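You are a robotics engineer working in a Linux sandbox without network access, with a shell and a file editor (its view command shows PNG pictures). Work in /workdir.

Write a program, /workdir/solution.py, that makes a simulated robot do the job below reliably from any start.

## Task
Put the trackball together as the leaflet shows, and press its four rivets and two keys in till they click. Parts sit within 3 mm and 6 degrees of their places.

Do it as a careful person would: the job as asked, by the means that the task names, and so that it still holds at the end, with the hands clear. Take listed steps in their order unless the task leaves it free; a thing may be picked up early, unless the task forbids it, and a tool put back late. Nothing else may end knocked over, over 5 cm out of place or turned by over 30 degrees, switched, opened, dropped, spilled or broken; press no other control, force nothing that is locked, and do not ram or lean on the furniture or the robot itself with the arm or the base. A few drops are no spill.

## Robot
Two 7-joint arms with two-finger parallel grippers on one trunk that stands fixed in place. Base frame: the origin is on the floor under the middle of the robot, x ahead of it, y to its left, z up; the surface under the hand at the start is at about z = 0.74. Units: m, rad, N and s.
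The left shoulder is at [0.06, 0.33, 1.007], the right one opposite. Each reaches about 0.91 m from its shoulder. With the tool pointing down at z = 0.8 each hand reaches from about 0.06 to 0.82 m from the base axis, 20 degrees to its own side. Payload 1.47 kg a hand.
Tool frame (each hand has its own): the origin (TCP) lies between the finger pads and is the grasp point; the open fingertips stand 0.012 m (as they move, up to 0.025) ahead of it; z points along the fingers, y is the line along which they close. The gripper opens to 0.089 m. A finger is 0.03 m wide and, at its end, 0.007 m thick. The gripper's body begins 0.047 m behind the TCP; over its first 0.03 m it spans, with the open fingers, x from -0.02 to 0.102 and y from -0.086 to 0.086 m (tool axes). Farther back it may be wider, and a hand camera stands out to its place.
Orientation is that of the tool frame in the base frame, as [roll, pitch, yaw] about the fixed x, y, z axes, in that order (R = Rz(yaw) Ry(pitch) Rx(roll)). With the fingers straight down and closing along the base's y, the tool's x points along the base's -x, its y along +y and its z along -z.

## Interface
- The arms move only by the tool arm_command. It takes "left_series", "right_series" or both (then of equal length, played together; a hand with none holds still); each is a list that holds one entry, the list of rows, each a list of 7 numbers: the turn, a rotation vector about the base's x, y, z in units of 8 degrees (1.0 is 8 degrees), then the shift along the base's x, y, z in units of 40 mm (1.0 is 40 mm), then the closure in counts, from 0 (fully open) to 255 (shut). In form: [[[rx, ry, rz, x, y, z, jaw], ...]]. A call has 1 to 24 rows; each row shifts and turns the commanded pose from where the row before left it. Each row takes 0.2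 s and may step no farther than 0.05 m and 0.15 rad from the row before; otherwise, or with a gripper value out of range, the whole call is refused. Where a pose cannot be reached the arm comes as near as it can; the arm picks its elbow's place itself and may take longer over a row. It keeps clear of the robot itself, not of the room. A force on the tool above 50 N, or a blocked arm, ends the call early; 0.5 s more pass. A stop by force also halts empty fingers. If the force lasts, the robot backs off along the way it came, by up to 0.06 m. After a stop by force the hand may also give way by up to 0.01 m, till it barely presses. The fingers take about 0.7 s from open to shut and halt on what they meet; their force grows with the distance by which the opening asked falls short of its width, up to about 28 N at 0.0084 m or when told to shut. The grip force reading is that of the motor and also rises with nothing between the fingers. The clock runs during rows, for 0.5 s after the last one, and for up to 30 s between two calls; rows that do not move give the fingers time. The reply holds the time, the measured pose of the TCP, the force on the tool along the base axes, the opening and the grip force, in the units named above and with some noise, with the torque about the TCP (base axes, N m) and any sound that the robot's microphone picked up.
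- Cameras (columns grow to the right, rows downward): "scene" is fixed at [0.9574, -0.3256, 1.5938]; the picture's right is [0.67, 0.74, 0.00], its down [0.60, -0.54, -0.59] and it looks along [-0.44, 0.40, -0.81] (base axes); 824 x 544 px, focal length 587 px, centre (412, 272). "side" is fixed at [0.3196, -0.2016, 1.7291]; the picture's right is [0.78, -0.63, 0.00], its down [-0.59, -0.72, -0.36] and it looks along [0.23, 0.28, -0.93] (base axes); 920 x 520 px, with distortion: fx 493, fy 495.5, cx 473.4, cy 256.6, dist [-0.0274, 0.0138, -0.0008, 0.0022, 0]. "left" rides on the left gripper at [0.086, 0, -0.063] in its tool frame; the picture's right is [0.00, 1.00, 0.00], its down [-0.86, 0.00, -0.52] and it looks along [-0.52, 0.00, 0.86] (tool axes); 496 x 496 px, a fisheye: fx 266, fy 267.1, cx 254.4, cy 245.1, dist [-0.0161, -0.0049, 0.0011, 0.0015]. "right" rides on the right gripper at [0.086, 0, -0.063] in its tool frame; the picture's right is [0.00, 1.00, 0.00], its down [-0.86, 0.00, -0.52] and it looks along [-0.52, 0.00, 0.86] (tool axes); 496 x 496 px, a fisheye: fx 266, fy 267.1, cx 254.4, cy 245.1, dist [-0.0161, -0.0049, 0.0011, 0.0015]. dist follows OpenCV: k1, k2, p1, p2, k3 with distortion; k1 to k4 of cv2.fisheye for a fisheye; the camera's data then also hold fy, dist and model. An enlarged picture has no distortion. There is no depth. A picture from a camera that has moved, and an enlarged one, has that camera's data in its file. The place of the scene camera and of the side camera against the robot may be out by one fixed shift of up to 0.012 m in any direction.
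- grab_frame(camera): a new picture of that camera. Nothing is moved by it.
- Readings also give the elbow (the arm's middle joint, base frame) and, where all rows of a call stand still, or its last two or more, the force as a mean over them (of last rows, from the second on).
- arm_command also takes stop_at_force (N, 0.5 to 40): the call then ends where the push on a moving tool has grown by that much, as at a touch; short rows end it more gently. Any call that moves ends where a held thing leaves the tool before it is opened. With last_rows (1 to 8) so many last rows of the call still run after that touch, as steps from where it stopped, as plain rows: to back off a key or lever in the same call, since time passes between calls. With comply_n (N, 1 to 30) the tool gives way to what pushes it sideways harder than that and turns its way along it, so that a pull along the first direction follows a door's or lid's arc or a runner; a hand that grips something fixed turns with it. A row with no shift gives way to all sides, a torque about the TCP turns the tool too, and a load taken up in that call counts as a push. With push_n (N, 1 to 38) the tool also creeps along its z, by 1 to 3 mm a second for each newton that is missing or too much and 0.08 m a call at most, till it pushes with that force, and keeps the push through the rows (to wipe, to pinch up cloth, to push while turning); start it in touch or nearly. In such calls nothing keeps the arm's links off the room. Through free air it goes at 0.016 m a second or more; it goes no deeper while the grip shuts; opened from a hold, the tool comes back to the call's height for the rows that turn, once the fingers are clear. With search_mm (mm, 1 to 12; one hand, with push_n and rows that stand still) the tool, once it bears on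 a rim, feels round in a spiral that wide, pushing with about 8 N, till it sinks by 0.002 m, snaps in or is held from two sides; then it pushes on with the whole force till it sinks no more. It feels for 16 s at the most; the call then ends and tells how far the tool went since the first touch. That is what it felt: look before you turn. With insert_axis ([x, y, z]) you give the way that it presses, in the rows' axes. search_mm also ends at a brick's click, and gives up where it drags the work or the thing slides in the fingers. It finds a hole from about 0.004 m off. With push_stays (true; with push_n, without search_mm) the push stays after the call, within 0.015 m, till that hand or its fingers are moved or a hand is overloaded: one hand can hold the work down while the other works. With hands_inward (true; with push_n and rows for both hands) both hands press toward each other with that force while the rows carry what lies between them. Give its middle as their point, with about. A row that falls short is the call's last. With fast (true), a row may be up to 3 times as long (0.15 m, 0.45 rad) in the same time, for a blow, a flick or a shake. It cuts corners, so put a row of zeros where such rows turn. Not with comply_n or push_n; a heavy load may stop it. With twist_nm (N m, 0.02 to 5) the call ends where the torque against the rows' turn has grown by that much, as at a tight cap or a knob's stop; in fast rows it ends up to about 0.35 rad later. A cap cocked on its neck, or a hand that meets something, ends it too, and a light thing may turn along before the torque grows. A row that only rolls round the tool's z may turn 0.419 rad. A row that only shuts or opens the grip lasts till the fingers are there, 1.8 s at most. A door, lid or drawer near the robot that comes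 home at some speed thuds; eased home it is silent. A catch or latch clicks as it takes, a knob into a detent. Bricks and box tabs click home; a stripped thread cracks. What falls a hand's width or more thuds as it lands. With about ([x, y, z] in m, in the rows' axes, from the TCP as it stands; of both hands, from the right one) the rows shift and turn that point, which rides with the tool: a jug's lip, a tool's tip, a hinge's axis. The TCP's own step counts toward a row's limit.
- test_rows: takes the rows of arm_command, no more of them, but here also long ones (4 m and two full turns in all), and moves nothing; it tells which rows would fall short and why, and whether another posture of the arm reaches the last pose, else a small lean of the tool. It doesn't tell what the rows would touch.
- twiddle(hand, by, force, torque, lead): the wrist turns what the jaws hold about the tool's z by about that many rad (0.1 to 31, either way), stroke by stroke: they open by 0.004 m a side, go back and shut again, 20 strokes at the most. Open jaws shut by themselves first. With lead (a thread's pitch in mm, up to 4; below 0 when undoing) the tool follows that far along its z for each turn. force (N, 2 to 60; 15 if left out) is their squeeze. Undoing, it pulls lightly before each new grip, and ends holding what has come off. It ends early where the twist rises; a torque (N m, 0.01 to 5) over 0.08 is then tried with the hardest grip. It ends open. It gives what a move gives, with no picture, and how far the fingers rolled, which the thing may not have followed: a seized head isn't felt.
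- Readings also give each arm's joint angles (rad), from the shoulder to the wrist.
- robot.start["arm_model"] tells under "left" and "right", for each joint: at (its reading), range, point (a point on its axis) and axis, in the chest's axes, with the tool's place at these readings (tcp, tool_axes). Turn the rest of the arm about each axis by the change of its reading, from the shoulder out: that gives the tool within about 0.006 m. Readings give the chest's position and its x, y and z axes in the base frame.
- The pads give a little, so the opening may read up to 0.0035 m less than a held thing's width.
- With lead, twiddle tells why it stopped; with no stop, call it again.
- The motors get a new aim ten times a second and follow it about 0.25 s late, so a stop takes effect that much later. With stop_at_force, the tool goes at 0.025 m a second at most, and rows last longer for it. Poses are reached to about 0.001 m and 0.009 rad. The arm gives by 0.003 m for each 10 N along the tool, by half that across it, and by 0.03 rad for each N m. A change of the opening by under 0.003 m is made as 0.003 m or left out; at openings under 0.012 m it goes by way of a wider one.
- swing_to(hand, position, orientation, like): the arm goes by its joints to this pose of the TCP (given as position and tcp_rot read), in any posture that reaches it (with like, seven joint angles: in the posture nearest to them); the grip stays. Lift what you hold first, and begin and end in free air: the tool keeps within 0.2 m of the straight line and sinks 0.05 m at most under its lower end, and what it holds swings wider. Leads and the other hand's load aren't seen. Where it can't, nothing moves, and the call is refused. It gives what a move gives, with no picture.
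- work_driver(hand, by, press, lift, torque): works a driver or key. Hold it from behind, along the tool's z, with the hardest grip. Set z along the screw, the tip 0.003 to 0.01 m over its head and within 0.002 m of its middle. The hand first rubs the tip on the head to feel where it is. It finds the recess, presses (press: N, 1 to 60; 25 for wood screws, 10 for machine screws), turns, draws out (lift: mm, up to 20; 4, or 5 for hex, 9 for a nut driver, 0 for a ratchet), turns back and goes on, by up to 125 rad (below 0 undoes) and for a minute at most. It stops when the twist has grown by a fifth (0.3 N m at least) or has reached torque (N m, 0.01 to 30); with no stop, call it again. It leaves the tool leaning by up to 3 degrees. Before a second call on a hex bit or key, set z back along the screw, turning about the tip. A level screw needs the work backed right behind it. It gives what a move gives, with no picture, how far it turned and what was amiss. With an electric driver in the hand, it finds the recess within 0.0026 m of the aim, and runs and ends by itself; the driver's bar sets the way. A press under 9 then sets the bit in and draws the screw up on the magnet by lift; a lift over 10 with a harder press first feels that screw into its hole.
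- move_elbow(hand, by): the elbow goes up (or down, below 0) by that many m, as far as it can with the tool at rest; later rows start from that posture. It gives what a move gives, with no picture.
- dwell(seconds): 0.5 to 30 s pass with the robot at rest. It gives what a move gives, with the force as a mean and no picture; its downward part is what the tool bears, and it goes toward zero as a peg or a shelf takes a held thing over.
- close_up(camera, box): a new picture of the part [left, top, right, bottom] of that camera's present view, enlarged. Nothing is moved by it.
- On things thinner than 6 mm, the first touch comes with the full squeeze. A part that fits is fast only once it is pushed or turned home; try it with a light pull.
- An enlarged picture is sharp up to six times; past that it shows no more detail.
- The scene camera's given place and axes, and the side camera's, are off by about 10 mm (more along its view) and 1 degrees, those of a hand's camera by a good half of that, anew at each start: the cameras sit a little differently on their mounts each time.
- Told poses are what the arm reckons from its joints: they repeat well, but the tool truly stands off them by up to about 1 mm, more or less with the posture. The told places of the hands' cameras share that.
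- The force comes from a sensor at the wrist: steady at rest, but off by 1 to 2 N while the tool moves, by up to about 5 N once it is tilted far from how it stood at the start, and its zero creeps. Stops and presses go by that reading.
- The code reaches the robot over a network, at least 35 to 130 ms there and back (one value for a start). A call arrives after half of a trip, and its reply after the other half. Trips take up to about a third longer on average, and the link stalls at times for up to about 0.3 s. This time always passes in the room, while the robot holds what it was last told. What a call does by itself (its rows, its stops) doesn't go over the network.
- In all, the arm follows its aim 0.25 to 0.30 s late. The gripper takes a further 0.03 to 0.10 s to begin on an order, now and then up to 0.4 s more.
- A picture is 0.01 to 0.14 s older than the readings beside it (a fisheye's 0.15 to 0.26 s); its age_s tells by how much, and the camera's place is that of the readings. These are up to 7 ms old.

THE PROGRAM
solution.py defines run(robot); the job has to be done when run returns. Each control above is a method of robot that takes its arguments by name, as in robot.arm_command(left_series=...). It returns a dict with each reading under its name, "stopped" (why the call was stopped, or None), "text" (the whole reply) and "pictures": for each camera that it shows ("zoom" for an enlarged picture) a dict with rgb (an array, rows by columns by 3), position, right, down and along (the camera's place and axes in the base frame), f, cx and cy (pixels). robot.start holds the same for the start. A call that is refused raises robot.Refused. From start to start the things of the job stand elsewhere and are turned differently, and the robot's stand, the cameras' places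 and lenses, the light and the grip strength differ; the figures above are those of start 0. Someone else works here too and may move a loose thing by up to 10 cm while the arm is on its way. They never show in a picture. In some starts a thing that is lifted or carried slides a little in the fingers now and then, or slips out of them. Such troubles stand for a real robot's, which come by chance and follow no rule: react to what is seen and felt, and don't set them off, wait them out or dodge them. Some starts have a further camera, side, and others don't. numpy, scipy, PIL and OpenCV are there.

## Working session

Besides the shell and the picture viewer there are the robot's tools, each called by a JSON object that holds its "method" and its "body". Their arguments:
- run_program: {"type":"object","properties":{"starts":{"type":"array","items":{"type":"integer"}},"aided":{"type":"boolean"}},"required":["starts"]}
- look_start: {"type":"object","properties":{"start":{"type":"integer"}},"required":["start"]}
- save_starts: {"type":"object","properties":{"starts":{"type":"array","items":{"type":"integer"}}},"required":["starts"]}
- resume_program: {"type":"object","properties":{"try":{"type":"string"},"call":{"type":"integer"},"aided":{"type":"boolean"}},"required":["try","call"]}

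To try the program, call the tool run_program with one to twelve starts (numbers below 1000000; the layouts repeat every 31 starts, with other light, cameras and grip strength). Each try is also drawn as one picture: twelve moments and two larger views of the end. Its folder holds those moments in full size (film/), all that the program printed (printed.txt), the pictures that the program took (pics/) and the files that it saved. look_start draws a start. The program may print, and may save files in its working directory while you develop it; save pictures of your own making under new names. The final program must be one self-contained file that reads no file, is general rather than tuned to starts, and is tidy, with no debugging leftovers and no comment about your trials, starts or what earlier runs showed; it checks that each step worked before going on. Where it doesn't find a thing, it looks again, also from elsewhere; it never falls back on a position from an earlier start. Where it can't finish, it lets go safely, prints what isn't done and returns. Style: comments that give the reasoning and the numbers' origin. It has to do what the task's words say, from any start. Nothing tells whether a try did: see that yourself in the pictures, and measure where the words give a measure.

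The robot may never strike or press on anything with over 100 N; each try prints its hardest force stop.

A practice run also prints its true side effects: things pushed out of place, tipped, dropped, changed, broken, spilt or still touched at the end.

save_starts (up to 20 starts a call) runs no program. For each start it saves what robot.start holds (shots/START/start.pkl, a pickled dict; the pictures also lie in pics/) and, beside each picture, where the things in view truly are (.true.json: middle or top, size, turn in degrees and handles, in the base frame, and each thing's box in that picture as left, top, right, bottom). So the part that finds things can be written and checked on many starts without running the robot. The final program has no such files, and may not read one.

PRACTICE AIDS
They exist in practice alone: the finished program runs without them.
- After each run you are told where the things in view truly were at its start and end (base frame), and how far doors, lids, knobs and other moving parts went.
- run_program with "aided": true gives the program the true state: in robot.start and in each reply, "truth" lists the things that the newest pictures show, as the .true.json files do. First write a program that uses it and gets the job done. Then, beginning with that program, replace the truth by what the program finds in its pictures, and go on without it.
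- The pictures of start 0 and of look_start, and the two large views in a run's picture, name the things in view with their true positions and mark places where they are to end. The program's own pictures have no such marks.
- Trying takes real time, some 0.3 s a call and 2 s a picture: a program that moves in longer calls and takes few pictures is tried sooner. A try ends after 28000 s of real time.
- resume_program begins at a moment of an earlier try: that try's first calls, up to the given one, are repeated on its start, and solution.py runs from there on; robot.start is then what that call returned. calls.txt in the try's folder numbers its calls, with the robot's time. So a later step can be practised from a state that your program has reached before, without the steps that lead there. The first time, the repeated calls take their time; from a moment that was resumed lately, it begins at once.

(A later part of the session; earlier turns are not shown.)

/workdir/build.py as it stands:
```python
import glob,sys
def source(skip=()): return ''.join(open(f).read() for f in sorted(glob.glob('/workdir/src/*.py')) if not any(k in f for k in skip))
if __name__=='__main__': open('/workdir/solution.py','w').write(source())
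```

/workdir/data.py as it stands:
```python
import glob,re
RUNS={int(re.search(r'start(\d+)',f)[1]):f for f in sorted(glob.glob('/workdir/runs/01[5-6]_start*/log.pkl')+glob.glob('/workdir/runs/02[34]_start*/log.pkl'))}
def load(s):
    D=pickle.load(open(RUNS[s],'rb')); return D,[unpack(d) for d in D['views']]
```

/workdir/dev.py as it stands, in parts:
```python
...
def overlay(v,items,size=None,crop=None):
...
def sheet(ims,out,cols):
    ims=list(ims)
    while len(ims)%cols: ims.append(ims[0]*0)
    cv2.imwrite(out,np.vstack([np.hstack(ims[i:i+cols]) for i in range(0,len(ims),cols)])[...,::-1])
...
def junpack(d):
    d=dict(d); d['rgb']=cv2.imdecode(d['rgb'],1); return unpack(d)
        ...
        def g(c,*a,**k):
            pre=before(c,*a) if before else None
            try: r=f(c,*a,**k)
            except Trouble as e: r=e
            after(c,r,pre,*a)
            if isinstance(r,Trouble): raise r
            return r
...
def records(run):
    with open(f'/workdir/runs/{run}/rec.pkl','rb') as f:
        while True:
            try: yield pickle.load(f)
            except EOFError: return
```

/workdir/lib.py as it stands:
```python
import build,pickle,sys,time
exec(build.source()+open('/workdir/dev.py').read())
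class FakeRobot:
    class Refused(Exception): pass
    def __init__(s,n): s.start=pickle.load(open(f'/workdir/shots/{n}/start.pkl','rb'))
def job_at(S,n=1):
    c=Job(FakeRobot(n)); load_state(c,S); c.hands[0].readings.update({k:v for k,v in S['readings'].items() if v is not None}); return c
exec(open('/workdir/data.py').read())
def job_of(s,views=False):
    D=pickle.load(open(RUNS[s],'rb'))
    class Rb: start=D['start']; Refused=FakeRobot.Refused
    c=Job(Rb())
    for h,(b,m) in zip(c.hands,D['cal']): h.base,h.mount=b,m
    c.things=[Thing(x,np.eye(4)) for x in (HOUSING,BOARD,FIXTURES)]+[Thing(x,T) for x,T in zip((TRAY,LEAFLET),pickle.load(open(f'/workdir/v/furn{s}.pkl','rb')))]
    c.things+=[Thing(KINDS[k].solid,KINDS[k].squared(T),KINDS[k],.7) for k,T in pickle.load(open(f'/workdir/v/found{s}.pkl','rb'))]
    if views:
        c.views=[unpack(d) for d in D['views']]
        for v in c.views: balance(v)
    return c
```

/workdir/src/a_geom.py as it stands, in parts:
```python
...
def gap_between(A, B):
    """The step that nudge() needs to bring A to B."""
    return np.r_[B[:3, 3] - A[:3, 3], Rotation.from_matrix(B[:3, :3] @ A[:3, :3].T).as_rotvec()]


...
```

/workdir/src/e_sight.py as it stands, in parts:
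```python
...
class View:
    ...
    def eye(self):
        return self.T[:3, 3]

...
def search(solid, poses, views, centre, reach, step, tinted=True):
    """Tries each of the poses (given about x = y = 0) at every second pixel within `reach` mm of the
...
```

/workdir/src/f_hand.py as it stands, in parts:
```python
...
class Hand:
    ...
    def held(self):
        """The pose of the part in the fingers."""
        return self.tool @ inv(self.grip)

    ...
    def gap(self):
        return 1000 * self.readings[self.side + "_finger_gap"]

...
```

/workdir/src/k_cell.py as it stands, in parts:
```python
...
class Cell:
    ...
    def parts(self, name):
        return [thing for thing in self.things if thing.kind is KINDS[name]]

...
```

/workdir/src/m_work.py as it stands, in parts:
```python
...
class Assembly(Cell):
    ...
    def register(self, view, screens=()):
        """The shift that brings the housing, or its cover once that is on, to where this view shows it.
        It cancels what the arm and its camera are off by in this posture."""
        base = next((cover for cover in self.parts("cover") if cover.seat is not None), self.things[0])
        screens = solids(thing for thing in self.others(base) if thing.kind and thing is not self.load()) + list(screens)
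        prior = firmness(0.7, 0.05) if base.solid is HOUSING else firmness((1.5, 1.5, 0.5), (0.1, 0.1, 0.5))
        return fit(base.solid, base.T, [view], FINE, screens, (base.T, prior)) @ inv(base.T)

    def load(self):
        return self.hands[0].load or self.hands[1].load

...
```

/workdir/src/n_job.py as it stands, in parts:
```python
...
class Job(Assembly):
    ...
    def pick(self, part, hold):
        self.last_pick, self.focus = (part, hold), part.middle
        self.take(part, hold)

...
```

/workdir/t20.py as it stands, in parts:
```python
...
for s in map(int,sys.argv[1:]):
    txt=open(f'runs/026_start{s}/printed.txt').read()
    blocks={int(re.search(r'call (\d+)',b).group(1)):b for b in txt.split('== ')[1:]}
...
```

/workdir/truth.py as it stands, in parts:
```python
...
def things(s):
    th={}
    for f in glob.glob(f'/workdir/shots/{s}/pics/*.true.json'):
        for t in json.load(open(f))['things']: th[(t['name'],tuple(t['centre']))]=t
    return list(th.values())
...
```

```bash
cd /workdir
cat > bad.py <<'EOF'
import sys,re
# python3 bad.py RUN START... : the blocks of a log that ended in trouble
run=sys.argv[1]; skip=[a[1:] for a in sys.argv[2:] if a[0]=='-']
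import os
for s in [a for a in sys.argv[2:] if a[0]!='-']:
    d=f'runs/{run}_start{s}/'; txt=open(d+('log.txt' if os.path.exists(d+'log.txt') else 'printed.txt')).read()
    print('#',s)
    for b in txt.split('== ')[1:]:
        m=re.search(r'^Step .*',b,re.M)
        if m and not any(k in m.group(0) for k in skip):
            b=re.sub(r' cpu \d+ MB \d+','',b); b=re.sub(r'.*REFUSED.*\n','',b); b=b.replace('; the commanded pose is now the measured o','').replace('it sank and bears again, or is held from two sides; the commanded pose','SANK').replace(', ',',')
            print('==',re.sub(r' +',' ',b).strip()[:1500])
EOF
python3 bad.py 026 31 33 35 37 38 -refused -cover
```

```text
# 31
== 4 sensor t 293 call 200
 took sensor [-68.4,318.1,16.8] left 22.0 gap 21.8 lean 0 cost 1.8 match 0.79 of 0.74 off [0.1,-0.3,-0.3] pic 12 
 held [-0.7,0.6,-0.3,0.2,-0.1,-0.1] 0.87 pic 13
 [218] 4.0 FORCE tip [-14.5,51.4,36.0] gap 21.8
 [219] search SANK tip [-15.6,51.4,35.9] gap 21.8
 feel False off [-2.4,0.4,32.5] part at [-16.4,43.4,56.3] lean 0
 held [0.1,-0.4,0.3,0.1,2.9,-0.1] 0.85 pic 14
 [225] 4.0 FORCE tip [-13.8,51.4,35.7] gap 21.8
 [226] search SANK tip [-13.9,53.6,35.4] gap 21.8
 feel False off [0.3,2.5,33.7] part at [-14.8,45.2,57.6] lean 3
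 held [0.6,0.0,0.6,-0.1,4.5,-0.1] 0.86 pic 15
 [232] 4.0 FORCE tip [-14.1,51.8,35.1] gap 21.8
 [233] search tip [-14.8,53.3,34.1] gap 21.8
 feel False off [-4.1,5.2,27.8] part at [-19.7,48.5,51.5] lean 8
 held [0.3,-0.2,-0.1,0.2,9.1,0.1] 0.83 pic 16
 [239] 4.0 FORCE tip [-14.0,52.3,33.8] gap 21.8
 [240] search tip [-11.7,50.8,33.6] gap 21.8
 feel False off [-1.5,0.6,28.8] part at [-15.5,44.0,52.5] lean 17
Step 5,put in the sensor: the sensor would not go in as it was held.
 laid down [-70.2,317.2,16.8] lean 0 
 stock 4 gone [] new sen[-77,314,17]0.72/0
 stock 8 gone [] new
# 33
== 9 rivet t 576 call 363
 took rivet [-103.9,-356.2,-4.3] right 14.0 gap 59.5 lean 61 cost 5.2 match 0.0 of 0.84 off [0.0,0.0,0.0] pic 27 the right arm was stopped: stopped (right hand): the arm was blocked (forearm on something outside)ne
Step 10,put in the rivet: the right arm was stopped: stopped (right hand): the arm was blocked (forearm on something outside)ne.
 stock 4 gone ['rivet','rivet'] new riv[-33,-345,-4]0.80/71 riv[-141,-284,7]0.79/89
== 11 rivet t 727 call 437
 took rivet [-61.7,-317.1,7.0] right 14.0 gap 18.9 lean 59 cost 6.3 match 0.0 of 0.83 off [0.3,1.5,-0.1] pic 34 the rivet is not where it was
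Step 12,put in the rivet: the rivet is not where it was.
 stock 4 gone [] new riv[-11,-280,6]0.78/71
== 11 rivet 0 t 929 call 552
Step 12,press the rivet: the rivet did not click.
 stock 4 gone [] new
== 12 rivet 0 t 990 call 590
Step 13,press the rivet: the rivet did not click.
 stock 4 gone [] new
# 35
== 1 encoder t 147 call 108
 [117] the held thing left the tool tip [-25.5,294.5,32.0] gap 11.2
 took encoder [-15.9,292.8,10.6] left 41.1 gap 0.0 lean 7 cost 2.1 match 0.83 of 0.74 off [-0.2,0.2,-0.3] pic 3 the encoder is not rightly in the fingers
Step 2,put in the encoder: the encoder is not rightly in the fingers.
 stock 4 gone ['sensor'] new enc[-16,293,11]0.71/8 sen[98,170,16]0.67/1
== 2 idler t 232 call 161
 took idler [-37.7,123.7,9.9] right 34.2 gap 0.0 lean 17 cost 2.1 match 0.72 of 0.68 off [0.8,-0.4,-0.0] pic 7 the idler is not rightly in the fingers
Step 3,put in the idler: the idler is not rightly in the fingers.
 stock 4 gone [] new idl[-71,251,9]0.66/179
== 6 switch t 578 call 337
 took switch [131.1,204.1,1.9] left 12 gap 11.9 lean 31 cost 3.0 match 0.85 of 0.77 off [-0.1,-0.3,0.1] pic 21 
 [350] HEARD thud tip [-42.2,157.0,147.0]
 laid down [-141.7,125.7,10.0] lean 30 the left arm was stopped: stopped (left hand): the held thing left the toolne
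Step 7,put in the switch: the left arm was stopped: stopped (left hand): the held thing left the toolne.
 stock 4 gone [] new swi[46,264,7]0.69/179
== 6 switch t 693 call 380
 took switch [-130.0,171.6,10.0] right 12 gap 11.9 lean 60 cost 4.3 match 0.6 of 0.69 off [1.7,-1.4,-1.0] pic 23 
 held [-1.5,-0.1,-2.5,0.0,-19.4,-0.0] 0.48 pic 24
 [400] 4.0 FORCE tip [-51.8,17.3,36.2] gap 11.9
 [401] search tip [-51.3,18.6,35.8] gap 11.9
 feel False off [2.3,2.1,25.4] part at [-49.8,32.1,55.3] lean 10
 held [-0.1,-1.0,-0.3,0.1,-2.4,-0.1] 0.45 pic 25
 [407] 4.0 FORCE tip [-52.8,16.9,41.1] gap 11.9
 [408] search SANK tip [-51.5,20.2,36.3] gap 11.9
 feel False off [1.1,3.1,28.9] part at [-50.7,32.9,58.8] lean 8
 held [-0.1,-0.4,-0.0,-0.1,0.2,0.2] 0.53 pic 26
 [414] 4.0 FORCE tip [-52.9,17.7,40.9] gap 11.9
 [415] search SANK tip [-51.7,19.3,36.1] gap 11.9
 feel False off [2.2,1.8,30.0] part at [-49.7,31.5,59.7] lean 8
 held [0.1,-0.1,0.1,-0.0,0.4,0.1] 0.53 pic 27
 [421] 4.0 FORCE tip [-53.4,16.7,41.0] gap 11.9
 [422] search SANK tip [-51.4,18.5,35.9] gap 11.9
 feel False off [2.1,1.5,29.5] part at [-49.7,31.5,59.4] lean 9
Step 7,put in the switch: the switch would not go in as it was held.
 laid down [-130.0,171.6,10.0] lean 60 
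 stock 4 gone [] new swi[-130,174,11]0.66/90
# 37
== 2 idler t 185 call 139
 [151] HEARD thud tip [-172.7,-47.7,150.3]
 [151] the held thing left the tool tip [-172.7,-47.7,150.3] gap 0.0
 took idler [-163.5,-45.3,8.2] right 34.2 gap 0.0 lean 0 cost 1.8 match 0.79 of 0.7 off [0.1,0.7,-0.3] pic 6 the idler is not rightly in the fingers
Step 3,put in the idler: the idler is not rightly in the fingers.
 stock 4 gone ['switch'] new swi[-139,2,10]0.66/1 idl[-163,-45,8]0.69/1
== 3 sensor t 276 call 195
 took sensor [-160.6,201.1,16.5] left 22.0 gap 22.0 lean 30 cost 2.1 match 0.92 of 0.76 off [-0.8,0.4,-0.1] pic 10 
 held [-0.2,0.2,0.1,-0.3,-2.8,0.0] 0.77 pic 11
 [214] 4.0 FORCE tip [64.1,-27.5,37.6] gap 22.0
 [215] search tip [62.7,-27.7,36.8] gap 22.0
 feel False off [-1.3,2.8,24.3] part at [53.5,-24.4,47.9] lean 33
 held [0.1,-0.4,0.5,0.1,1.0,-0.2] 0.73 pic 12
 [221] 4.0 FORCE tip [63.6,-27.2,37.1] gap 22.0
 [222] search SANK tip [60.6,-28.3,32.0] gap 22.0
 feel False off [-3.3,-0.4,34.7] part at [52.3,-27.4,58.2] lean 32
 held [0.1,-0.1,0.3,-0.0,1.3,-0.1] 0.71 pic 13
 [228] 4.0 FORCE tip [62.8,-28.0,36.7] gap 22.0
 [229] search SANK tip [60.6,-27.0,31.2] gap 22.0
 feel False off [-2.8,0.4,33.2] part at [52.4,-26.8,56.7] lean 30
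 held [0.2,0.0,0.3,-0.1,1.4,-0.1] 0.72 pic 14
 [235] 4.0 FORCE tip [63.3,-27.8,36.3] gap 22.0
 [236] search tip [62.0,-28.1,35.5] gap 22.0
 feel False off [-4.8,0.5,24.2] part at [50.4,-26.6,47.7] lean 29
Step 4,put in the sensor: the sensor would not go in as it was held.
 [242] 4.0 FORCE tip [-156.9,210.9,24.2] gap 22.0
 laid down [-159.9,203.0,16.5] lean 30 
 stock 4 gone [] new sen[-159,203,17]0.73/0
== 11 rivet 0 t 1372 call 902
Step 12,press the rivet: the rivet did not click.
 stock 4 gone [] new
== 12 rivet 0 t 1446 call 944
Step 13,press the rivet: the rivet did not click.
 stock 4 gone [] new
# 38
== 2 idler t 192 call 139
 took idler [-110.0,340.2,-1.6] right 34.2 gap 33.8 lean 30 cost 3.3 match 0.73 of 0.72 off [1.0,-0.7,-1.1] pic 6 
 held [-4.9,-0.5,-6.7,0.0,0.0,-0.0] 0.8 pic 7
Step 3,put in the idler: the idler would not go in as it was held.
 laid down [-110.0,340.2,-1.6] lean 30 
 stock 4 gone [] new idl[-110,337,-2]0.61/1
== 6 switch t 505 call 310
 took switch [-19.1,157.0,10.4] left 12 gap 11.9 lean 1 cost 1.7 match 0.86 of 0.68 off [0.5,-0.3,-0.3] pic 21 
 held [-8.5,0.8,-6.5,0.1,8.9,-0.0] 0.79 pic 22
Step 7,put in the switch: the switch would not go in as it was held.
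 laid down [-19.1,157.0,10.4] lean 1 
 stock 4 gone [] new swi[-19,158,10]0.64/0
== 10 rivet t 769 call 472
 [483] the held thing left the tool tip [-134.4,-117.3,127.7] gap 0.0
 took rivet [-132.7,-121.2,7.0] left 14.0 gap 0.0 lean 59 cost 6.0 match 0.91 of 0.82 off [1.4,1.1,0.2] pic 35 the rivet is not rightly in the fingers
Step 11,put in the rivet: the rivet is not rightly in the fingers.
 stock 4 gone [] new riv[-181,-96,0]0.80/31
== 11 rivet t 873 call 531
 took rivet [-49.6,-364.8,-4.8] right 14.0 gap 14.0 lean 12 cost 4.6 match 0.93 of 0.8 off [-0.0,0.1,-0.0] pic 39 
 held [0.2,0.9,-0.5,0.0,13.0,0.0] 0.65 pic 40
 [548] 4.0 FORCE tip [66.4,-62.6,77.1] gap 14.0
 [549] search SANK tip [67.3,-63.1,71.2] gap 13.7
 feel True off [1.5,0.9,0.4] part at [61.0,-62.4,60.9] lean 47
 audit 8:0.88/0.7,0.4,0 9:0.87/0.9,1.6,2 10:0.82/0.9,1.8,1 11:0.50/1.8,-2.7,8 pic 41
Step 12,put in the rivet: not in its place: rivet.
 stock 4 gone [] new 
 stock 8 gone [] new
== 11 rivet 0 t 1247 call 786
Step 12,press the rivet: the rivet did not click.
 stock 4 gone [] new
== 11 rivet 1 t 1286 call 809
 audit 8:0.89/0.6,0.2,0 9:0.86/0.4,0.0,2 10:0.79/0.1,0.7,2 11:0.61/0.4,0.8,5 12:0.60/1.7,1.8,10 pic 51
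Step 12,press the rivet: the rivet did not click.
 stock 4 gone [] new
== 11 rivet 2 t 1336 call 839
 audit 8:0.91/0.4,0.5,0 9:0.84/0.1,0.1,1 10:0.85/0.2,0.9,2 11:0.56/0.6,0.9,2 12:0.61/1.6,2.2,10 pic 52
Step 12,press the rivet: the rivet did not click.
 stock 4 gone [] new
== 11 rivet 3 t 1393 call 872
 audit 8:0.89/0.4,0.2,0 9:0.86/0.3,-0.1,1 10:0.80/1.2,0.9,7 11:0.59/0.9,0.7,1 12:0.60/1.9,1.7,11 pic 53
Step 12,press the rivet: not in its place: rivet.
 stock 4 gone [] new
== 11 rivet 4 t 1480 call 927
 audit 8:0.91/0.5,0.5,0 9:0.84/0.1,0.2,1 10:0.85/0.3,0.9,2 11:0.55/0.6,0.8,3 12:0.58/1.6,1.9,10 pic 57
Step 12,press the rivet: the rivet did not click.
 stock 4 gone [] new
== 11 rivet 5 t 1539 call 960
 audit 8:0.89/0.3,0.1,0 9:0.86/0.2,-0.2,1 10:0.78/1.2,0.9,7 11:0.60/0.5,0.7,1 12:0.62/2.1,1.7,10 pic 58
Step 12,press the rivet: not in its place: rivet.
 stock 4 gone [] new
== 11 rivet 6 t 1617 call 1013
 audit 8:0.91/0.7,0.4,0 9:0.83/0.0,0.0,1 10:0.85/0.5,0.9,3 11:0.59/0.4,0.9,2 12:0.61/1.1,1.9,9 pic 62
Step 12,press the rivet: the rivet did not click.
 stock 4 gone [] new
== 11 rivet 7 t 1676 call 1046
 audit 8:0.89/0.4,0.3,0 9:0.86/0.2,-0.0,1 10:0.79/1.4,1.0,7 11:0.63/0.6,0.8,6 12:0.61/1.6,1.8,11 pic 63
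Step 12,press the rivet: not in its place: rivet.
 stock 4 gone [] new
== 11 rivet 8 t 1760 call 1099
 audit 8:0.91/0.7,0.3,0 9:0.84/0.5,-0.1,1 10:0.84/0.9,0.8,2 11:0.55/0.4,1.9,7 12:0.62/1.8,2.0,9 pic 67
Step 12,press the rivet: the rivet did not click.
 stock 4 gone [] new
== 11 rivet 9 t 1822 call 1133
 audit 8:0.89/0.3,0.2,0 9:0.87/0.9,-0.1,1 10:0.77/0.6,0.6,2 11:0.62/1.4,0.6,9 12:0.61/2.0,1.6,10 pic 68
Step 12,press the rivet: not in its place: rivet.
 stock 4 gone [] new
== 11 rivet 10 t 1908 call 1187
 audit 8:0.91/0.6,0.3,0 9:0.84/0.6,-0.1,1 10:0.86/0.7,0.7,3 11:0.53/0.8,1.0,10 12:0.58/1.7,2.0,9 pic 72
Step 12,press the rivet: the rivet did not click.
 stock 4 gone [] new
== 11 rivet 11 t 1969 call 1221
 audit 8:0.89/0.4,0.2,0 9:0.87/0.6,0.1,1 10:0.76/1.1,0.9,5 11:0.61/0.8,0.7,6 12:0.57/1.9,1.6,11 pic 73
Step 12,press the rivet: not in its place: rivet.
 stock 4 gone [] new
```

```bash
cd /workdir && cat > pick.py <<'EOF'
import sys,cv2,numpy as np
# python3 pick.py out cols RUN:START:n,n,... : step pictures side by side
ims=[]
for a in sys.argv[3:]:
    run,s,ns=a.split(':')
    for n in map(int,ns.split(',')):
        im=cv2.imread(f'runs/{run}_start{s}/steps{n//20}.jpg'); k=n%20
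        im=im[k//5*300:k//5*300+300,k%5*300:k%5*300+300].copy(); cv2.putText(im,s,(260,18),0,.6,(0,255,255),2); ims.append(im)
c=int(sys.argv[2])
while len(ims)%c: ims.append(ims[0]*0)
cv2.imwrite(sys.argv[1],np.vstack([np.hstack(ims[i:i+c]) for i in range(0,len(ims),c)]))
EOF
python3 pick.py v/a.jpg 5 026:31:12,13,14,15,16 026:37:10,11,12,13,14 026:35:23,24,25,27,3
```

```text
(no output)
```

View /workdir/v/a.jpg

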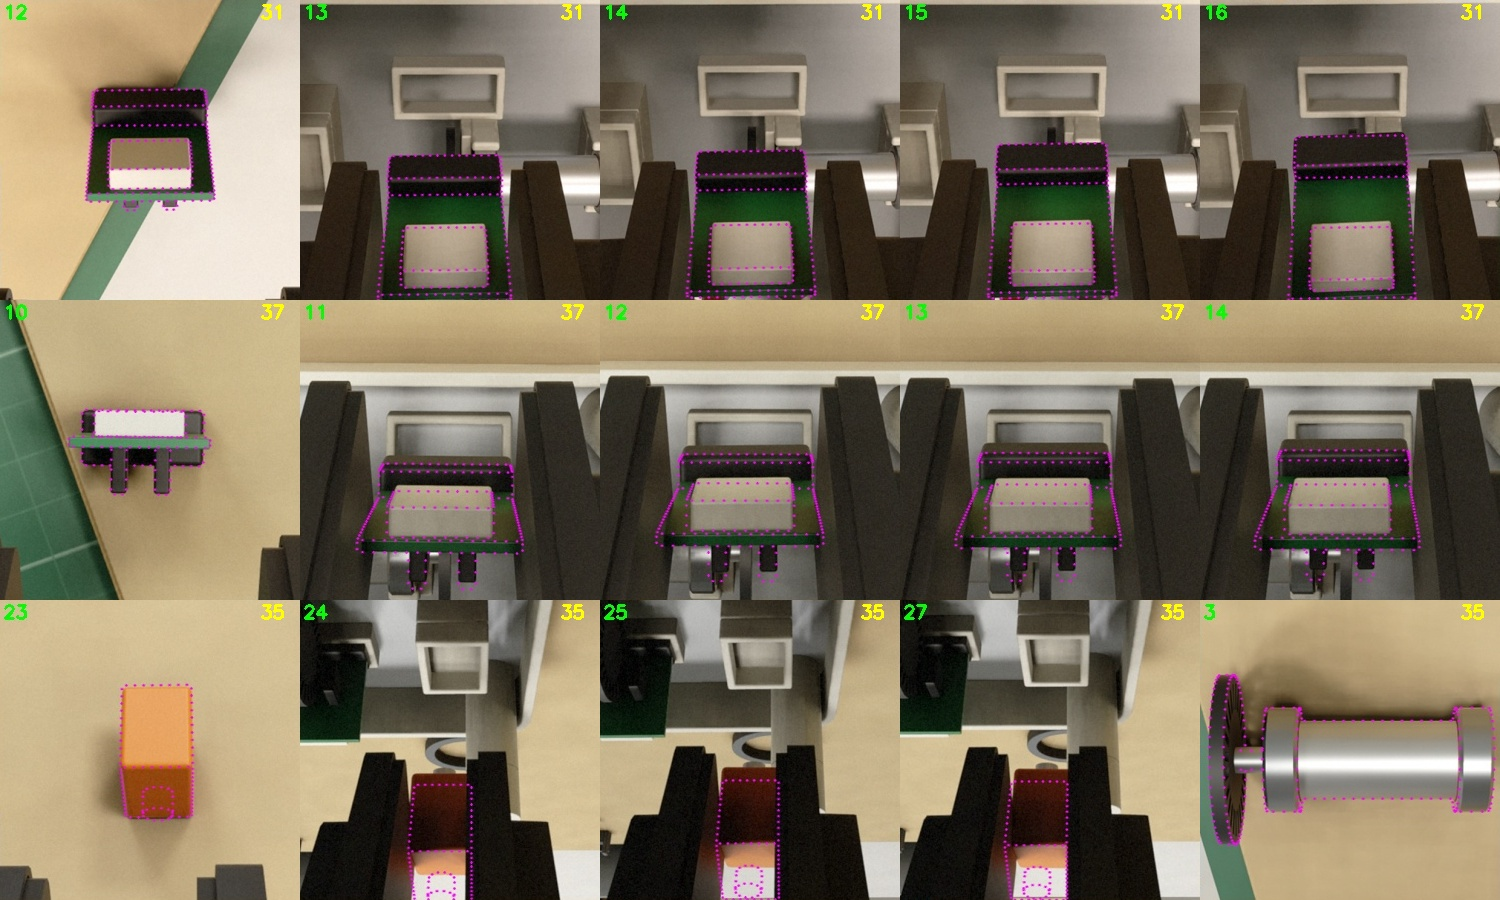

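```bash
cd /workdir && cat > t22.py <<'EOF'
import re,glob,collections
out=collections.defaultdict(list)
for s in range(31,43):
    txt=open(f'runs/026_start{s}/printed.txt').read()
    for b in txt.split('== ')[1:]:
        k=b.split()[1]
        m=re.search(r'took \w+ \[.*?\] (\w)\w+ ([\d.]+) gap.*?held \[(.*?)\] ([\d.]+) pic (\d+)\n(.*?)  feel (\w+) off \[(.*?)\].*?lean (\d+)',b,re.S)
        if m and k not in('cover','ball','encoder','idler'):
            h=m.group(3).replace(' ','').split(',')
            f=re.search(r'FORCE tip \[(.*?)\]',m.group(6)); g=re.search(r'search.* tip \[(.*?)\]',m.group(6))
            d=[round(float(b)-float(a),1) for a,b in zip(f.group(1).split(','),g.group(1).split(','))] if f and g else ''
            out[k].append(f"{s}.{m.group(5)} st{b.split()[0]} w{float(m.group(2)):.0f} l{m.group(9)} h({h[0]},{h[1]},{h[2]}) q{m.group(4)} {'S'+str(d) if g else 'direct'} {m.group(7)[0]} {m.group(8) if m.group(7)[0]=='T' else ''}".replace(', ',','))
for k,v in out.items(): print(k); print('\n'.join(v))
EOF
python3 t22.py
```

```text
sensor
31.10 st3 w22 l15 h(-0.4,-0.3,0.0) q0.8 direct T -0.4,-0.2,-0.1
31.13 st4 w22 l0 h(-0.7,0.6,-0.3) q0.87 S[-1.1,0.0,-0.1] F 
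31.18 st4 w22 l1 h(-0.1,1.0,-0.2) q0.77 S[-4.4,1.0,-0.1] F 
32.11 st3 w6 l14 h(-1.1,0.2,-0.4) q0.73 S[-2.5,-0.4,-2.6] F 
32.24 st4 w22 l1 h(-0.2,-1.0,-0.2) q0.82 S[0.9,3.2,-6.5] T 0.1,3.7,-0.9
33.10 st3 w22 l30 h(-0.5,-1.0,0.1) q0.82 direct T -0.9,-0.1,-0.5
33.13 st4 w22 l1 h(-0.2,0.2,-0.5) q0.82 S[-0.9,-1.8,-6.0] T -0.9,-0.6,-0.2
34.10 st3 w22 l15 h(-0.0,-0.6,0.3) q0.81 S[-2.2,-0.2,-5.6] T -2.5,0.4,-0.6
34.13 st4 w22 l16 h(-0.2,0.6,0.3) q0.86 S[0.4,-1.0,-5.8] T 0.6,-0.6,0.1
35.13 st3 w22 l30 h(-0.3,0.3,0.3) q0.81 S[-0.1,1.1,-6.2] T -0.0,0.4,-0.9
35.16 st4 w22 l61 h(0.2,-0.4,0.8) q0.8 S[-2.1,-0.2,-6.0] T -1.5,0.4,-2.9
36.11 st3 w22 l30 h(-0.4,-0.8,0.4) q0.83 direct T -0.1,-0.2,-0.4
36.14 st4 w22 l30 h(-0.6,0.4,-0.2) q0.89 S[-1.3,-0.4,-5.3] T -1.9,-0.1,-1.1
37.11 st3 w22 l33 h(-0.2,0.2,0.1) q0.77 S[-1.4,-0.2,-0.8] F 
37.16 st3 w22 l27 h(-0.9,-1.5,-0.4) q0.65 S[-2.1,0.6,-5.0] T -2.0,0.5,0.5
37.19 st4 w22 l0 h(-0.6,-1.2,-0.2) q0.84 direct T 0.4,0.2,0.1
38.13 st3 w22 l15 h(-0.0,-0.2,0.4) q0.75 S[-1.7,-0.2,-5.8] T -1.6,0.6,-0.4
38.16 st4 w22 l12 h(0.8,0.8,1.0) q0.9 S[-0.7,0.7,-5.6] T -1.8,0.9,0.4
39.13 st3 w22 l15 h(-0.3,0.6,0.4) q0.81 S[-2.3,-0.3,-5.5] T -2.1,-0.5,-0.5
39.19 st4 w22 l15 h(-0.7,-0.5,-0.7) q0.8 S[-0.8,1.6,-6.0] T -0.5,1.2,-0.5
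40.11 st3 w22 l29 h(-0.4,-0.1,0.6) q0.81 direct T -0.7,-0.5,0.0
40.14 st4 w22 l16 h(0.2,-0.9,0.3) q0.86 direct T -0.3,-0.1,-0.6
41.10 st3 w22 l30 h(-0.2,-0.9,0.3) q0.67 direct T 0.2,-0.2,-0.1
41.13 st4 w22 l45 h(0.0,-0.6,0.2) q0.9 S[1.7,0.9,-5.9] T 2.8,1.0,-0.9
42.11 st3 w22 l16 h(-1.3,0.8,-0.9) q0.76 S[-1.4,-1.0,-5.9] T -1.0,-0.7,0.4
42.14 st4 w22 l15 h(0.0,-0.7,0.4) q0.83 S[1.3,-2.1,-5.6] T 0.7,-2.3,-0.4
switch
31.22 st5 w12 l2 h(-0.4,0.2,-0.0) q0.68 direct T -0.3,0.3,1.0
31.25 st6 w12 l14 h(-0.9,1.1,-0.1) q0.73 S[-0.4,-0.9,-6.0] T -0.7,-0.3,-0.0
32.27 st5 w12 l1 h(-1.4,0.4,-0.3) q0.72 S[1.4,-1.6,-6.0] T 0.9,-1.1,-0.7
33.16 st5 w12 l4 h(-2.0,-0.9,-0.1) q0.65 S[0.6,0.6,-5.8] T 1.0,0.1,-0.0
33.19 st6 w12 l1 h(-0.5,-0.9,-0.4) q0.67 direct T 0.2,-0.3,0.8
34.16 st5 w12 l0 h(-0.4,0.2,-0.1) q0.72 S[0.2,-2.0,-6.0] T -0.5,-1.3,-0.0
34.19 st6 w12 l1 h(-0.5,0.5,-0.1) q0.72 S[0.3,-0.1,-6.0] T 0.4,0.2,0.2
35.19 st5 w12 l16 h(-0.7,0.2,1.5) q0.69 S[-1.8,-0.8,-5.8] T -1.8,-0.7,-0.9
35.24 st6 w12 l10 h(-1.5,-0.1,-2.5) q0.48 S[0.5,1.3,-0.4] F 
35.31 st6 w12 l0 h(-1.3,-1.7,0.1) q0.78 S[-1.7,-1.0,-6.2] T -0.8,-0.9,-0.8
36.17 st5 w12 l1 h(-0.5,0.1,-0.1) q0.59 S[-1.3,1.5,-5.8] T -0.4,1.2,0.2
36.20 st6 w12 l30 h(-0.3,0.1,-0.1) q0.71 S[-0.6,-0.7,-6.1] T -0.7,-0.5,0.4
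37.22 st5 w12 l1 h(-0.5,0.5,-0.1) q0.69 S[-1.8,1.0,-5.5] T -1.8,0.7,-0.4
37.25 st6 w12 l15 h(-0.7,-0.4,-0.3) q0.67 direct T 0.1,0.0,-0.2
38.19 st5 w12 l1 h(0.3,0.5,0.4) q0.67 S[0.5,-0.9,-6.1] T 0.3,-0.5,-0.5
38.24 st6 w12 l1 h(0.2,0.9,1.0) q0.87 S[0.4,-0.8,-6.4] T 0.8,-1.3,-1.5
39.22 st5 w12 l2 h(-1.2,0.3,1.7) q0.58 S[0.1,2.4,-6.2] T 1.0,2.7,-1.6
39.25 st6 w12 l1 h(0.6,0.1,0.8) q0.58 direct T -0.7,0.6,0.7
40.17 st5 w12 l3 h(0.3,1.2,0.9) q0.61 S[-1.7,0.1,-5.9] T -0.8,0.2,-0.5
40.20 st6 w20 l17 h(-5.9,0.7,-6.3) q0.87 direct T -0.7,0.9,1.5
40.26 st6 w12 l43 h(0.2,1.7,0.4) q0.48 direct T -0.0,1.2,0.2
41.18 st5 w12 l46 h(0.2,-0.4,1.8) q0.84 direct T -0.7,0.5,1.2
41.21 st5 w12 l3 h(-0.1,-1.3,0.1) q0.76 S[-1.7,-0.3,-5.9] T -0.4,0.3,0.5
41.24 st6 w20 l31 h(-1.9,0.2,1.7) q0.82 direct T -0.2,0.1,0.7
42.17 st5 w12 l2 h(-0.5,-0.6,-0.3) q0.63 S[-0.4,-0.8,-6.3] T -0.5,-0.3,-0.2
42.20 st6 w12 l2 h(-0.5,-0.1,0.4) q0.78 S[-1.1,-1.1,-5.8] T -0.5,-0.3,-0.6
rivet
31.34 st9 w14 l18 h(-0.2,-0.6,0.0) q0.88 direct T 0.1,1.3,0.6
31.37 st10 w14 l39 h(-0.0,-0.9,0.2) q0.89 direct T 0.8,0.1,0.2
31.40 st11 w14 l40 h(0.8,0.0,0.4) q0.89 direct T -0.1,0.0,-0.7
31.46 st12 w14 l61 h(0.3,0.4,0.8) q0.6 S[1.4,1.3,-8.4] T 2.0,-0.3,-2.4
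33.29 st9 w14 l20 h(-0.3,0.4,-0.4) q0.88 direct T -0.4,-0.2,0.7
33.32 st10 w14 l23 h(-0.0,-0.0,-0.2) q0.92 S[-0.3,-1.6,-8.2] T -0.9,-1.6,-4.4
33.36 st11 w14 l50 h(-0.8,-0.6,-0.8) q0.7 S[2.9,1.1,-8.7] T 3.2,1.3,-0.6
33.40 st12 w14 l60 h(-0.1,-0.1,-0.0) q0.61 direct T 0.2,-0.3,-1.0
34.28 st9 w14 l30 h(-0.1,-1.4,0.1) q0.88 direct T -0.1,0.7,0.1
34.31 st10 w14 l28 h(-1.8,0.7,-0.5) q0.86 S[-5.8,0.9,-10.8] T -6.0,0.3,-4.7
35.42 st9 w14 l10 h(0.4,-1.3,0.4) q0.82 S[-0.5,0.1,-9.0] T -2.1,0.3,-3.2
35.46 st10 w14 l10 h(-1.0,0.9,-0.8) q0.85 S[-4.5,1.6,-9.9] T -4.9,2.5,-2.3
37.37 st9 w14 l2 h(0.4,0.1,0.7) q0.94 S[-2.3,1.4,-10.9] T -2.6,1.3,-2.8
37.40 st10 w14 l30 h(-1.3,0.2,0.1) q0.88 S[0.6,-0.2,-10.2] T 0.8,0.1,-5.6
37.44 st11 w14 l19 h(0.5,-0.6,0.6) q0.92 direct T 0.4,-0.1,-0.6
37.48 st12 w14 l60 h(0.6,-0.9,1.0) q0.63 direct T 1.0,-0.4,0.3
38.33 st9 w14 l59 h(-0.6,0.2,-0.5) q0.61 direct T 0.5,-0.0,0.0
38.37 st10 w14 l31 h(0.1,-0.5,0.4) q0.96 S[0.4,-2.5,-13.5] T 0.2,-1.7,-2.8
38.40 st11 w14 l47 h(0.2,0.9,-0.5) q0.65 S[0.9,-0.5,-5.9] T 1.5,0.9,0.4
38.43 st11 w14 l19 h(-2.4,0.3,-5.1) q0.72 direct T 0.0,0.2,0.1
38.49 st12 w14 l61 h(0.1,-0.3,0.5) q0.78 direct T 0.4,-0.5,0.1
38.55 st12 w14 l19 h(-0.4,0.1,1.9) q0.93 S[-0.4,-0.5,-7.8] T -0.9,-1.8,-3.3
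38.60 st12 w14 l20 h(-0.8,0.2,2.3) q0.94 direct T 0.3,-0.5,0.1
38.65 st12 w14 l21 h(-0.6,0.3,1.2) q0.91 S[-0.1,0.2,-7.0] T -1.2,-0.8,-2.4
38.70 st12 w14 l21 h(0.3,0.2,0.9) q0.92 S[-0.7,-0.1,-8.1] T -0.7,-0.9,-2.0
38.75 st12 w14 l21 h(0.4,-0.2,1.0) q0.91 direct T -0.0,-0.2,0.8
39.34 st9 w14 l0 h(-0.5,-0.7,-0.2) q0.87 S[-0.5,-0.9,-9.3] T -1.2,-0.9,-2.4
39.37 st10 w14 l28 h(-0.2,-0.6,0.0) q0.87 S[3.0,-1.4,-11.2] T 2.5,-1.1,-1.3
39.40 st11 w14 l43 h(-0.3,-1.0,-0.3) q0.89 S[-1.1,-6.4,-6.0] T -1.2,-6.8,-3.0
39.48 st12 w14 l40 h(-0.4,0.4,0.2) q0.82 direct T -0.5,-0.3,0.3
40.36 st9 w14 l29 h(0.4,0.0,0.8) q0.83 S[-2.5,4.5,-6.4] F 
40.41 st9 w14 l47 h(-0.3,-0.9,-0.1) q0.8 S[0.4,0.3,-3.2] F 
40.45 st10 w14 l28 h(-0.4,0.1,-0.4) q0.88 S[-4.7,1.0,-8.6] T -4.6,1.4,-6.0
41.35 st9 w14 l31 h(0.6,-0.8,0.8) q0.82 S[-1.3,-1.8,-11.8] T -1.5,-2.0,-2.3
41.48 st10 w14 l45 h(1.4,-2.1,0.9) q0.85 direct T 0.5,0.2,1.2
41.52 st11 w14 l58 h(-1.0,-0.6,-0.8) q0.54 S[-0.4,0.3,-7.9] T 0.1,1.0,-1.8
41.56 st12 w14 l40 h(1.0,-0.5,1.7) q0.66 S[1.1,-1.3,-9.0] T 1.5,-1.2,-1.1
41.63 st12 w14 l50 h(-0.7,-1.1,-0.7) q0.7 S[1.6,0.9,-7.5] F 
41.68 st12 w14 l39 h(-0.9,0.5,-1.7) q0.85 direct T 0.2,0.2,0.3
41.75 st12 w14 l44 h(-1.6,-1.1,-3.8) q0.84 direct T -0.8,-1.5,-0.5
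41.81 st12 w14 l40 h(-0.1,0.8,-1.7) q0.76 S T 2.3,-1.3,-2.3
41.86 st12 w14 l55 h(-0.2,1.2,-0.1) q0.65 S T -1.1,0.3,-4.1
42.29 st9 w14 l35 h(0.4,0.1,0.1) q0.85 direct T -0.2,-0.2,0.2
42.41 st10 w14 l25 h(0.8,0.0,0.9) q0.87 direct T 0.4,-0.1,0.0
key
31.49 st13 w28 l0 h(-0.7,-1.6,1.8) q0.77 S[-1.7,-1.9,-9.1] T -1.0,-1.2,-3.5
31.52 st14 w28 l1 h(-1.4,-1.5,-0.1) q0.76 S[0.2,-1.4,-9.6] T 0.6,-2.0,-3.0
33.45 st13 w28 l0 h(-0.8,0.6,0.2) q0.74 S[0.6,-2.9,-9.2] T 0.9,-2.4,-3.1
33.48 st14 w28 l1 h(-0.3,0.6,0.1) q0.76 S[-0.3,-2.6,-9.0] T 0.7,-1.5,-3.2
37.58 st13 w28 l1 h(-0.9,-1.3,-0.1) q0.72 S[0.4,-1.9,-8.5] T 0.7,-1.9,-2.1
37.61 st14 w28 l16 h(-1.0,-0.8,-0.4) q0.8 S[-2.0,-2.6,-8.2] T -1.1,-2.6,-2.6
39.51 st13 w28 l1 h(-1.3,-1.3,-0.5) q0.73 S[0.1,0.4,-8.6] T 0.2,0.2,-2.0
41.90 st13 w28 l1 h(-0.3,-0.6,0.7) q0.75 S[-0.4,0.2,-9.6] T -0.6,0.4,-3.5
41.93 st14 w28 l1 h(0.1,-1.7,0.9) q0.76 S[-1.2,-1.8,-9.5] T -0.7,-1.9,-3.8
```

```bash
cd /workdir && sed -n '/== 11 rivet t 873/,/== 11 rivet 2/p' runs/026_start38/printed.txt | grep -v REFUSED | sed 's/, /,/g; s/ cpu.*//; s/  */ /g' | cut -c1-170; python3 pick.py v/a.jpg 5 026:38:39,40,41,42,43,44,45,46,47,48,49,50,51,52,73
```

```text
== 11 rivet t 873 call 531
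 took rivet [-49.6,-364.8,-4.8] right 14.0 gap 14.0 lean 12 cost 4.6 match 0.93 of 0.8 off [-0.0,0.1,-0.0] pic 39 
 held [0.2,0.9,-0.5,0.0,13.0,0.0] 0.65 pic 40
 [548] 4.0 FORCE tip [66.4,-62.6,77.1] gap 14.0
 [549] search it sank and bears again,or is held from two sides; the commanded pose tip [67.3,-63.1,71.2] gap 13.7
 feel True off [1.5,0.9,0.4] part at [61.0,-62.4,60.9] lean 47
 audit 8:0.88/0.7,0.4,0 9:0.87/0.9,1.6,2 10:0.82/0.9,1.8,1 11:0.50/1.8,-2.7,8 pic 41
Step 12,put in the rivet: not in its place: rivet.
 stock 4 gone [] new 
 stock 8 gone [] new 
== 11 rivet t 1009 call 646
 took rivet [58.9,-64.0,50.5] right 14.0 gap 14.0 lean 2 cost 8.1 match 0.52 of 0.5 off [-0.1,-0.3,-0.1] pic 42 
 held [-2.4,0.3,-5.1,-0.1,11.0,0.0] 0.72 pic 43
 held [0.0,-0.1,0.2,-0.1,-1.7,0.0] 0.73 pic 44
 feel True off [0.0,0.2,0.1] part at [60.1,-63.0,60.7] lean 19
 audit 8:0.89/0.8,0.3,0 9:0.87/0.9,1.6,2 10:0.80/0.8,1.6,1 11:0.60/0.3,1.0,5 pic 45
== 12 rivet t 1067 call 684
 took rivet [-164.7,-346.7,-3.5] right 14.0 gap 14.0 lean 20 cost 3.8 match 0.9 of 0.83 off [0.5,0.8,0.2] pic 46 
 laid down [-146.7,-90.0,5.6] lean 3 
== 12 rivet t 1101 call 701
 took rivet [-146.4,-90.0,5.5] left 14.0 gap 13.7 lean 13 cost 4.6 match 0.9 of 0.83 off [-0.3,-0.1,-0.0] pic 47 
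Step 13,put in the rivet: the left hand's swing_to was refused: it found no way there; nothing moved.
 [724] 4.0 FORCE tip [-165.4,-90.2,4.2] gap 13.7
 laid down [-146.7,-90.0,5.6] lean 13 
 stock 4 gone [] new riv[-147,-89,5]0.77/71
== 12 rivet t 1174 call 742
 took rivet [-146.7,-89.4,5.1] right 14.0 gap 13.7 lean 11 cost 4.3 match 0.89 of 0.77 off [0.4,-0.6,0.2] pic 48 
 held [0.1,-0.3,0.5,0.0,-0.8,0.0] 0.78 pic 49
 feel True off [0.4,-0.5,0.1] part at [60.2,62.2,56.6] lean 61
 audit 8:0.88/0.9,0.0,0 9:0.87/0.9,1.3,1 10:0.82/0.6,1.3,1 11:0.63/0.9,0.5,7 12:0.63/0.9,1.3,9 pic 50
== 9 rivet 0 t 1219 call 772
 [777] HEARD snap tip [-59.9,-63.2,64.2]
== 10 rivet 0 t 1232 call 778
 [786] HEARD snap tip [-60.8,62.4,79.3]
== 11 rivet 0 t 1247 call 786
Step 12,press the rivet: the rivet did not click.
 stock 4 gone [] new 
== 11 rivet 1 t 1286 call 809
 audit 8:0.89/0.6,0.2,0 9:0.86/0.4,0.0,2 10:0.79/0.1,0.7,2 11:0.61/0.4,0.8,5 12:0.60/1.7,1.8,10 pic 51
Step 12,press the rivet: the rivet did not click.
 stock 4 gone [] new 
== 11 rivet 2 t 1336 call 839
```

View /workdir/v/a.jpg

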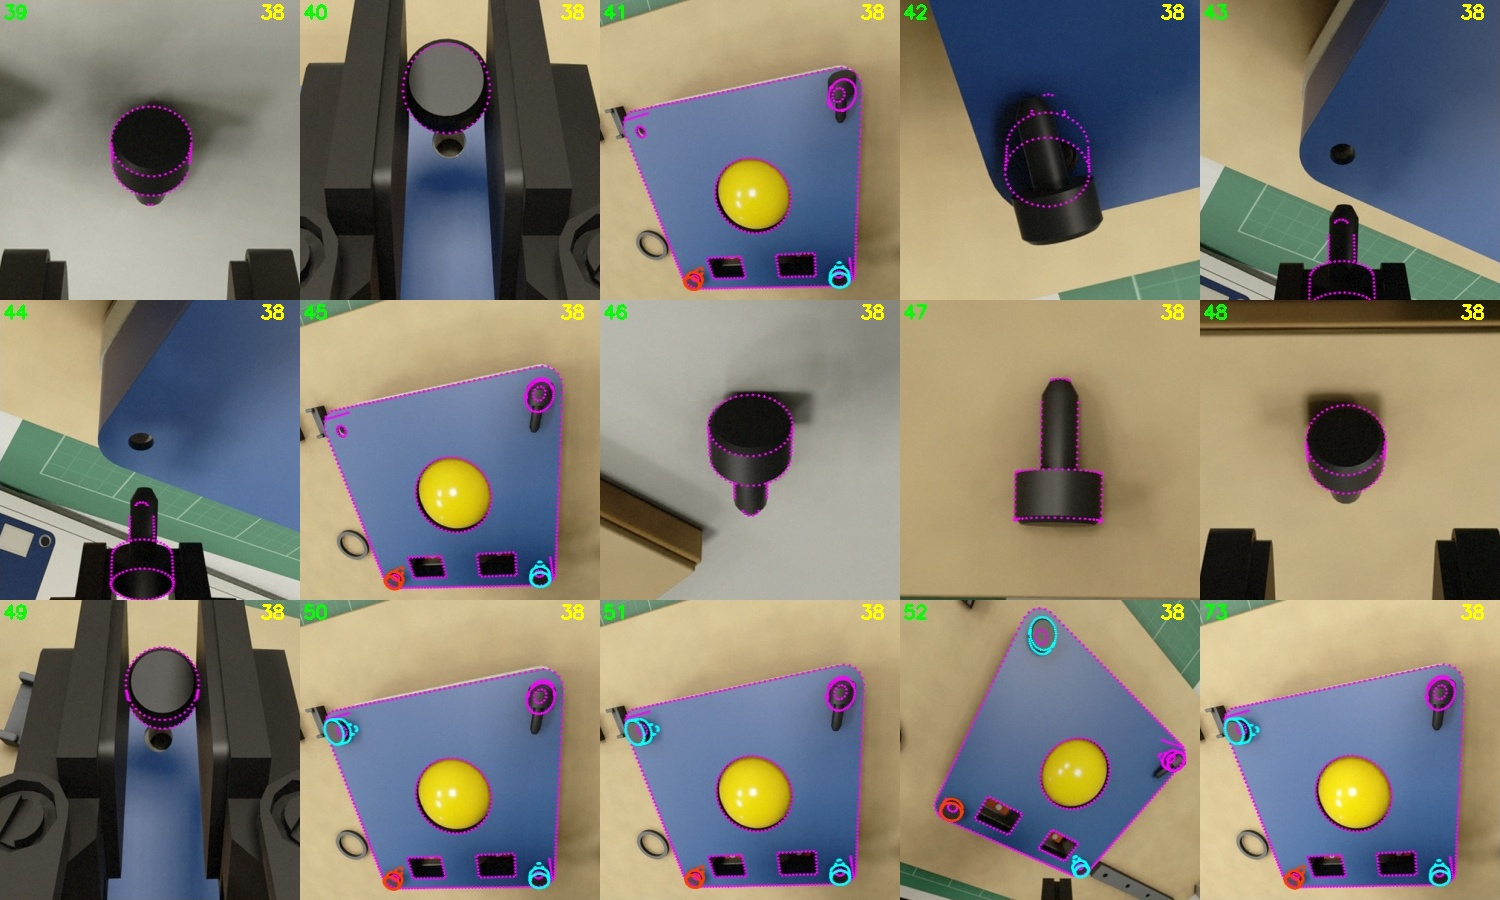

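```bash
cd /workdir && cat > t23.py <<'EOF'
from lib import *
# cache all in-hand views of run 026
out=[]
for s in range(31,43):
    n=0
    for r in records(f'026_start{s}'):
        if r['tag'] in('grip','take','audit'):
            if r['tag']!='audit': r.update(s=s,n=n); out.append(r)
            n+=1
pickle.dump(out,open('v/grips026.pkl','wb')); print(len(out))
EOF
python3 t23.py; cat > t24.py <<'EOF'
from lib import *
G={(r['s'],r['n']):r for r in pickle.load(open('v/grips026.pkl','rb'))}
ims=[]
for a in sys.argv[1:]:
    r=G[tuple(map(int,a.split('.')))]; c=job_at(r['state']); h=[h for h in c.hands if h.side==r['side']][0]; v=junpack(r['view'])
    items=[(h.load.solid,h.held)]
    base=next((p for p in c.parts('cover') if p.seat is not None),c.things[0]); R=c.register(v,items)
    print(a,h.load.kind.name,'register',(gap_between(np.eye(4),R)*[1,1,1,57,57,57]).round(2),'cover',(gap_between(np.eye(4),base.T)*[1,1,1,57,57,57]).round(2),'cam',(v.eye-h.held[:3,3]).round())
    ims.append(overlay(v,items+[(base.solid,R@base.T)],520))
sheet(ims,'v/a.jpg',3)
EOF
python3 t24.py 31.49 33.45 37.58 37.11 33.16 39.22
```

```text
554
31.49 key register [-0.66  0.47 -0.18  0.   -0.01 -0.02] cover [ 0.4   0.26 24.29  0.07  0.03  0.1 ] cam [ 0. 77. 87.]
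33.45 key register [ 0.07  0.06 -0.29  0.   -0.01  0.01] cover [-0.66 -0.71 24.2   0.05  0.1   1.16] cam [-1. 84. 89.]
37.58 key register [-0.5   0.51 -0.32  0.   -0.01  0.03] cover [-1.14 -0.73 24.37  0.06  0.08 -1.05] cam [ 3. 73. 86.]
37.11 sensor register [-0.35 -0.25  0.03  0.    0.   -0.  ] cover [0. 0. 0. 0. 0. 0.] cam [ 36.  -2. 119.]
33.16 switch register [ 0.62 -0.23  0.12 -0.01  0.01 -0.01] cover [0. 0. 0. 0. 0. 0.] cam [ -1. -96.  87.]
39.22 switch register [-0.54 -0.41  0.1  -0.    0.   -0.  ] cover [0. 0. 0. 0. 0. 0.] cam [ -9. -79.  87.]
```

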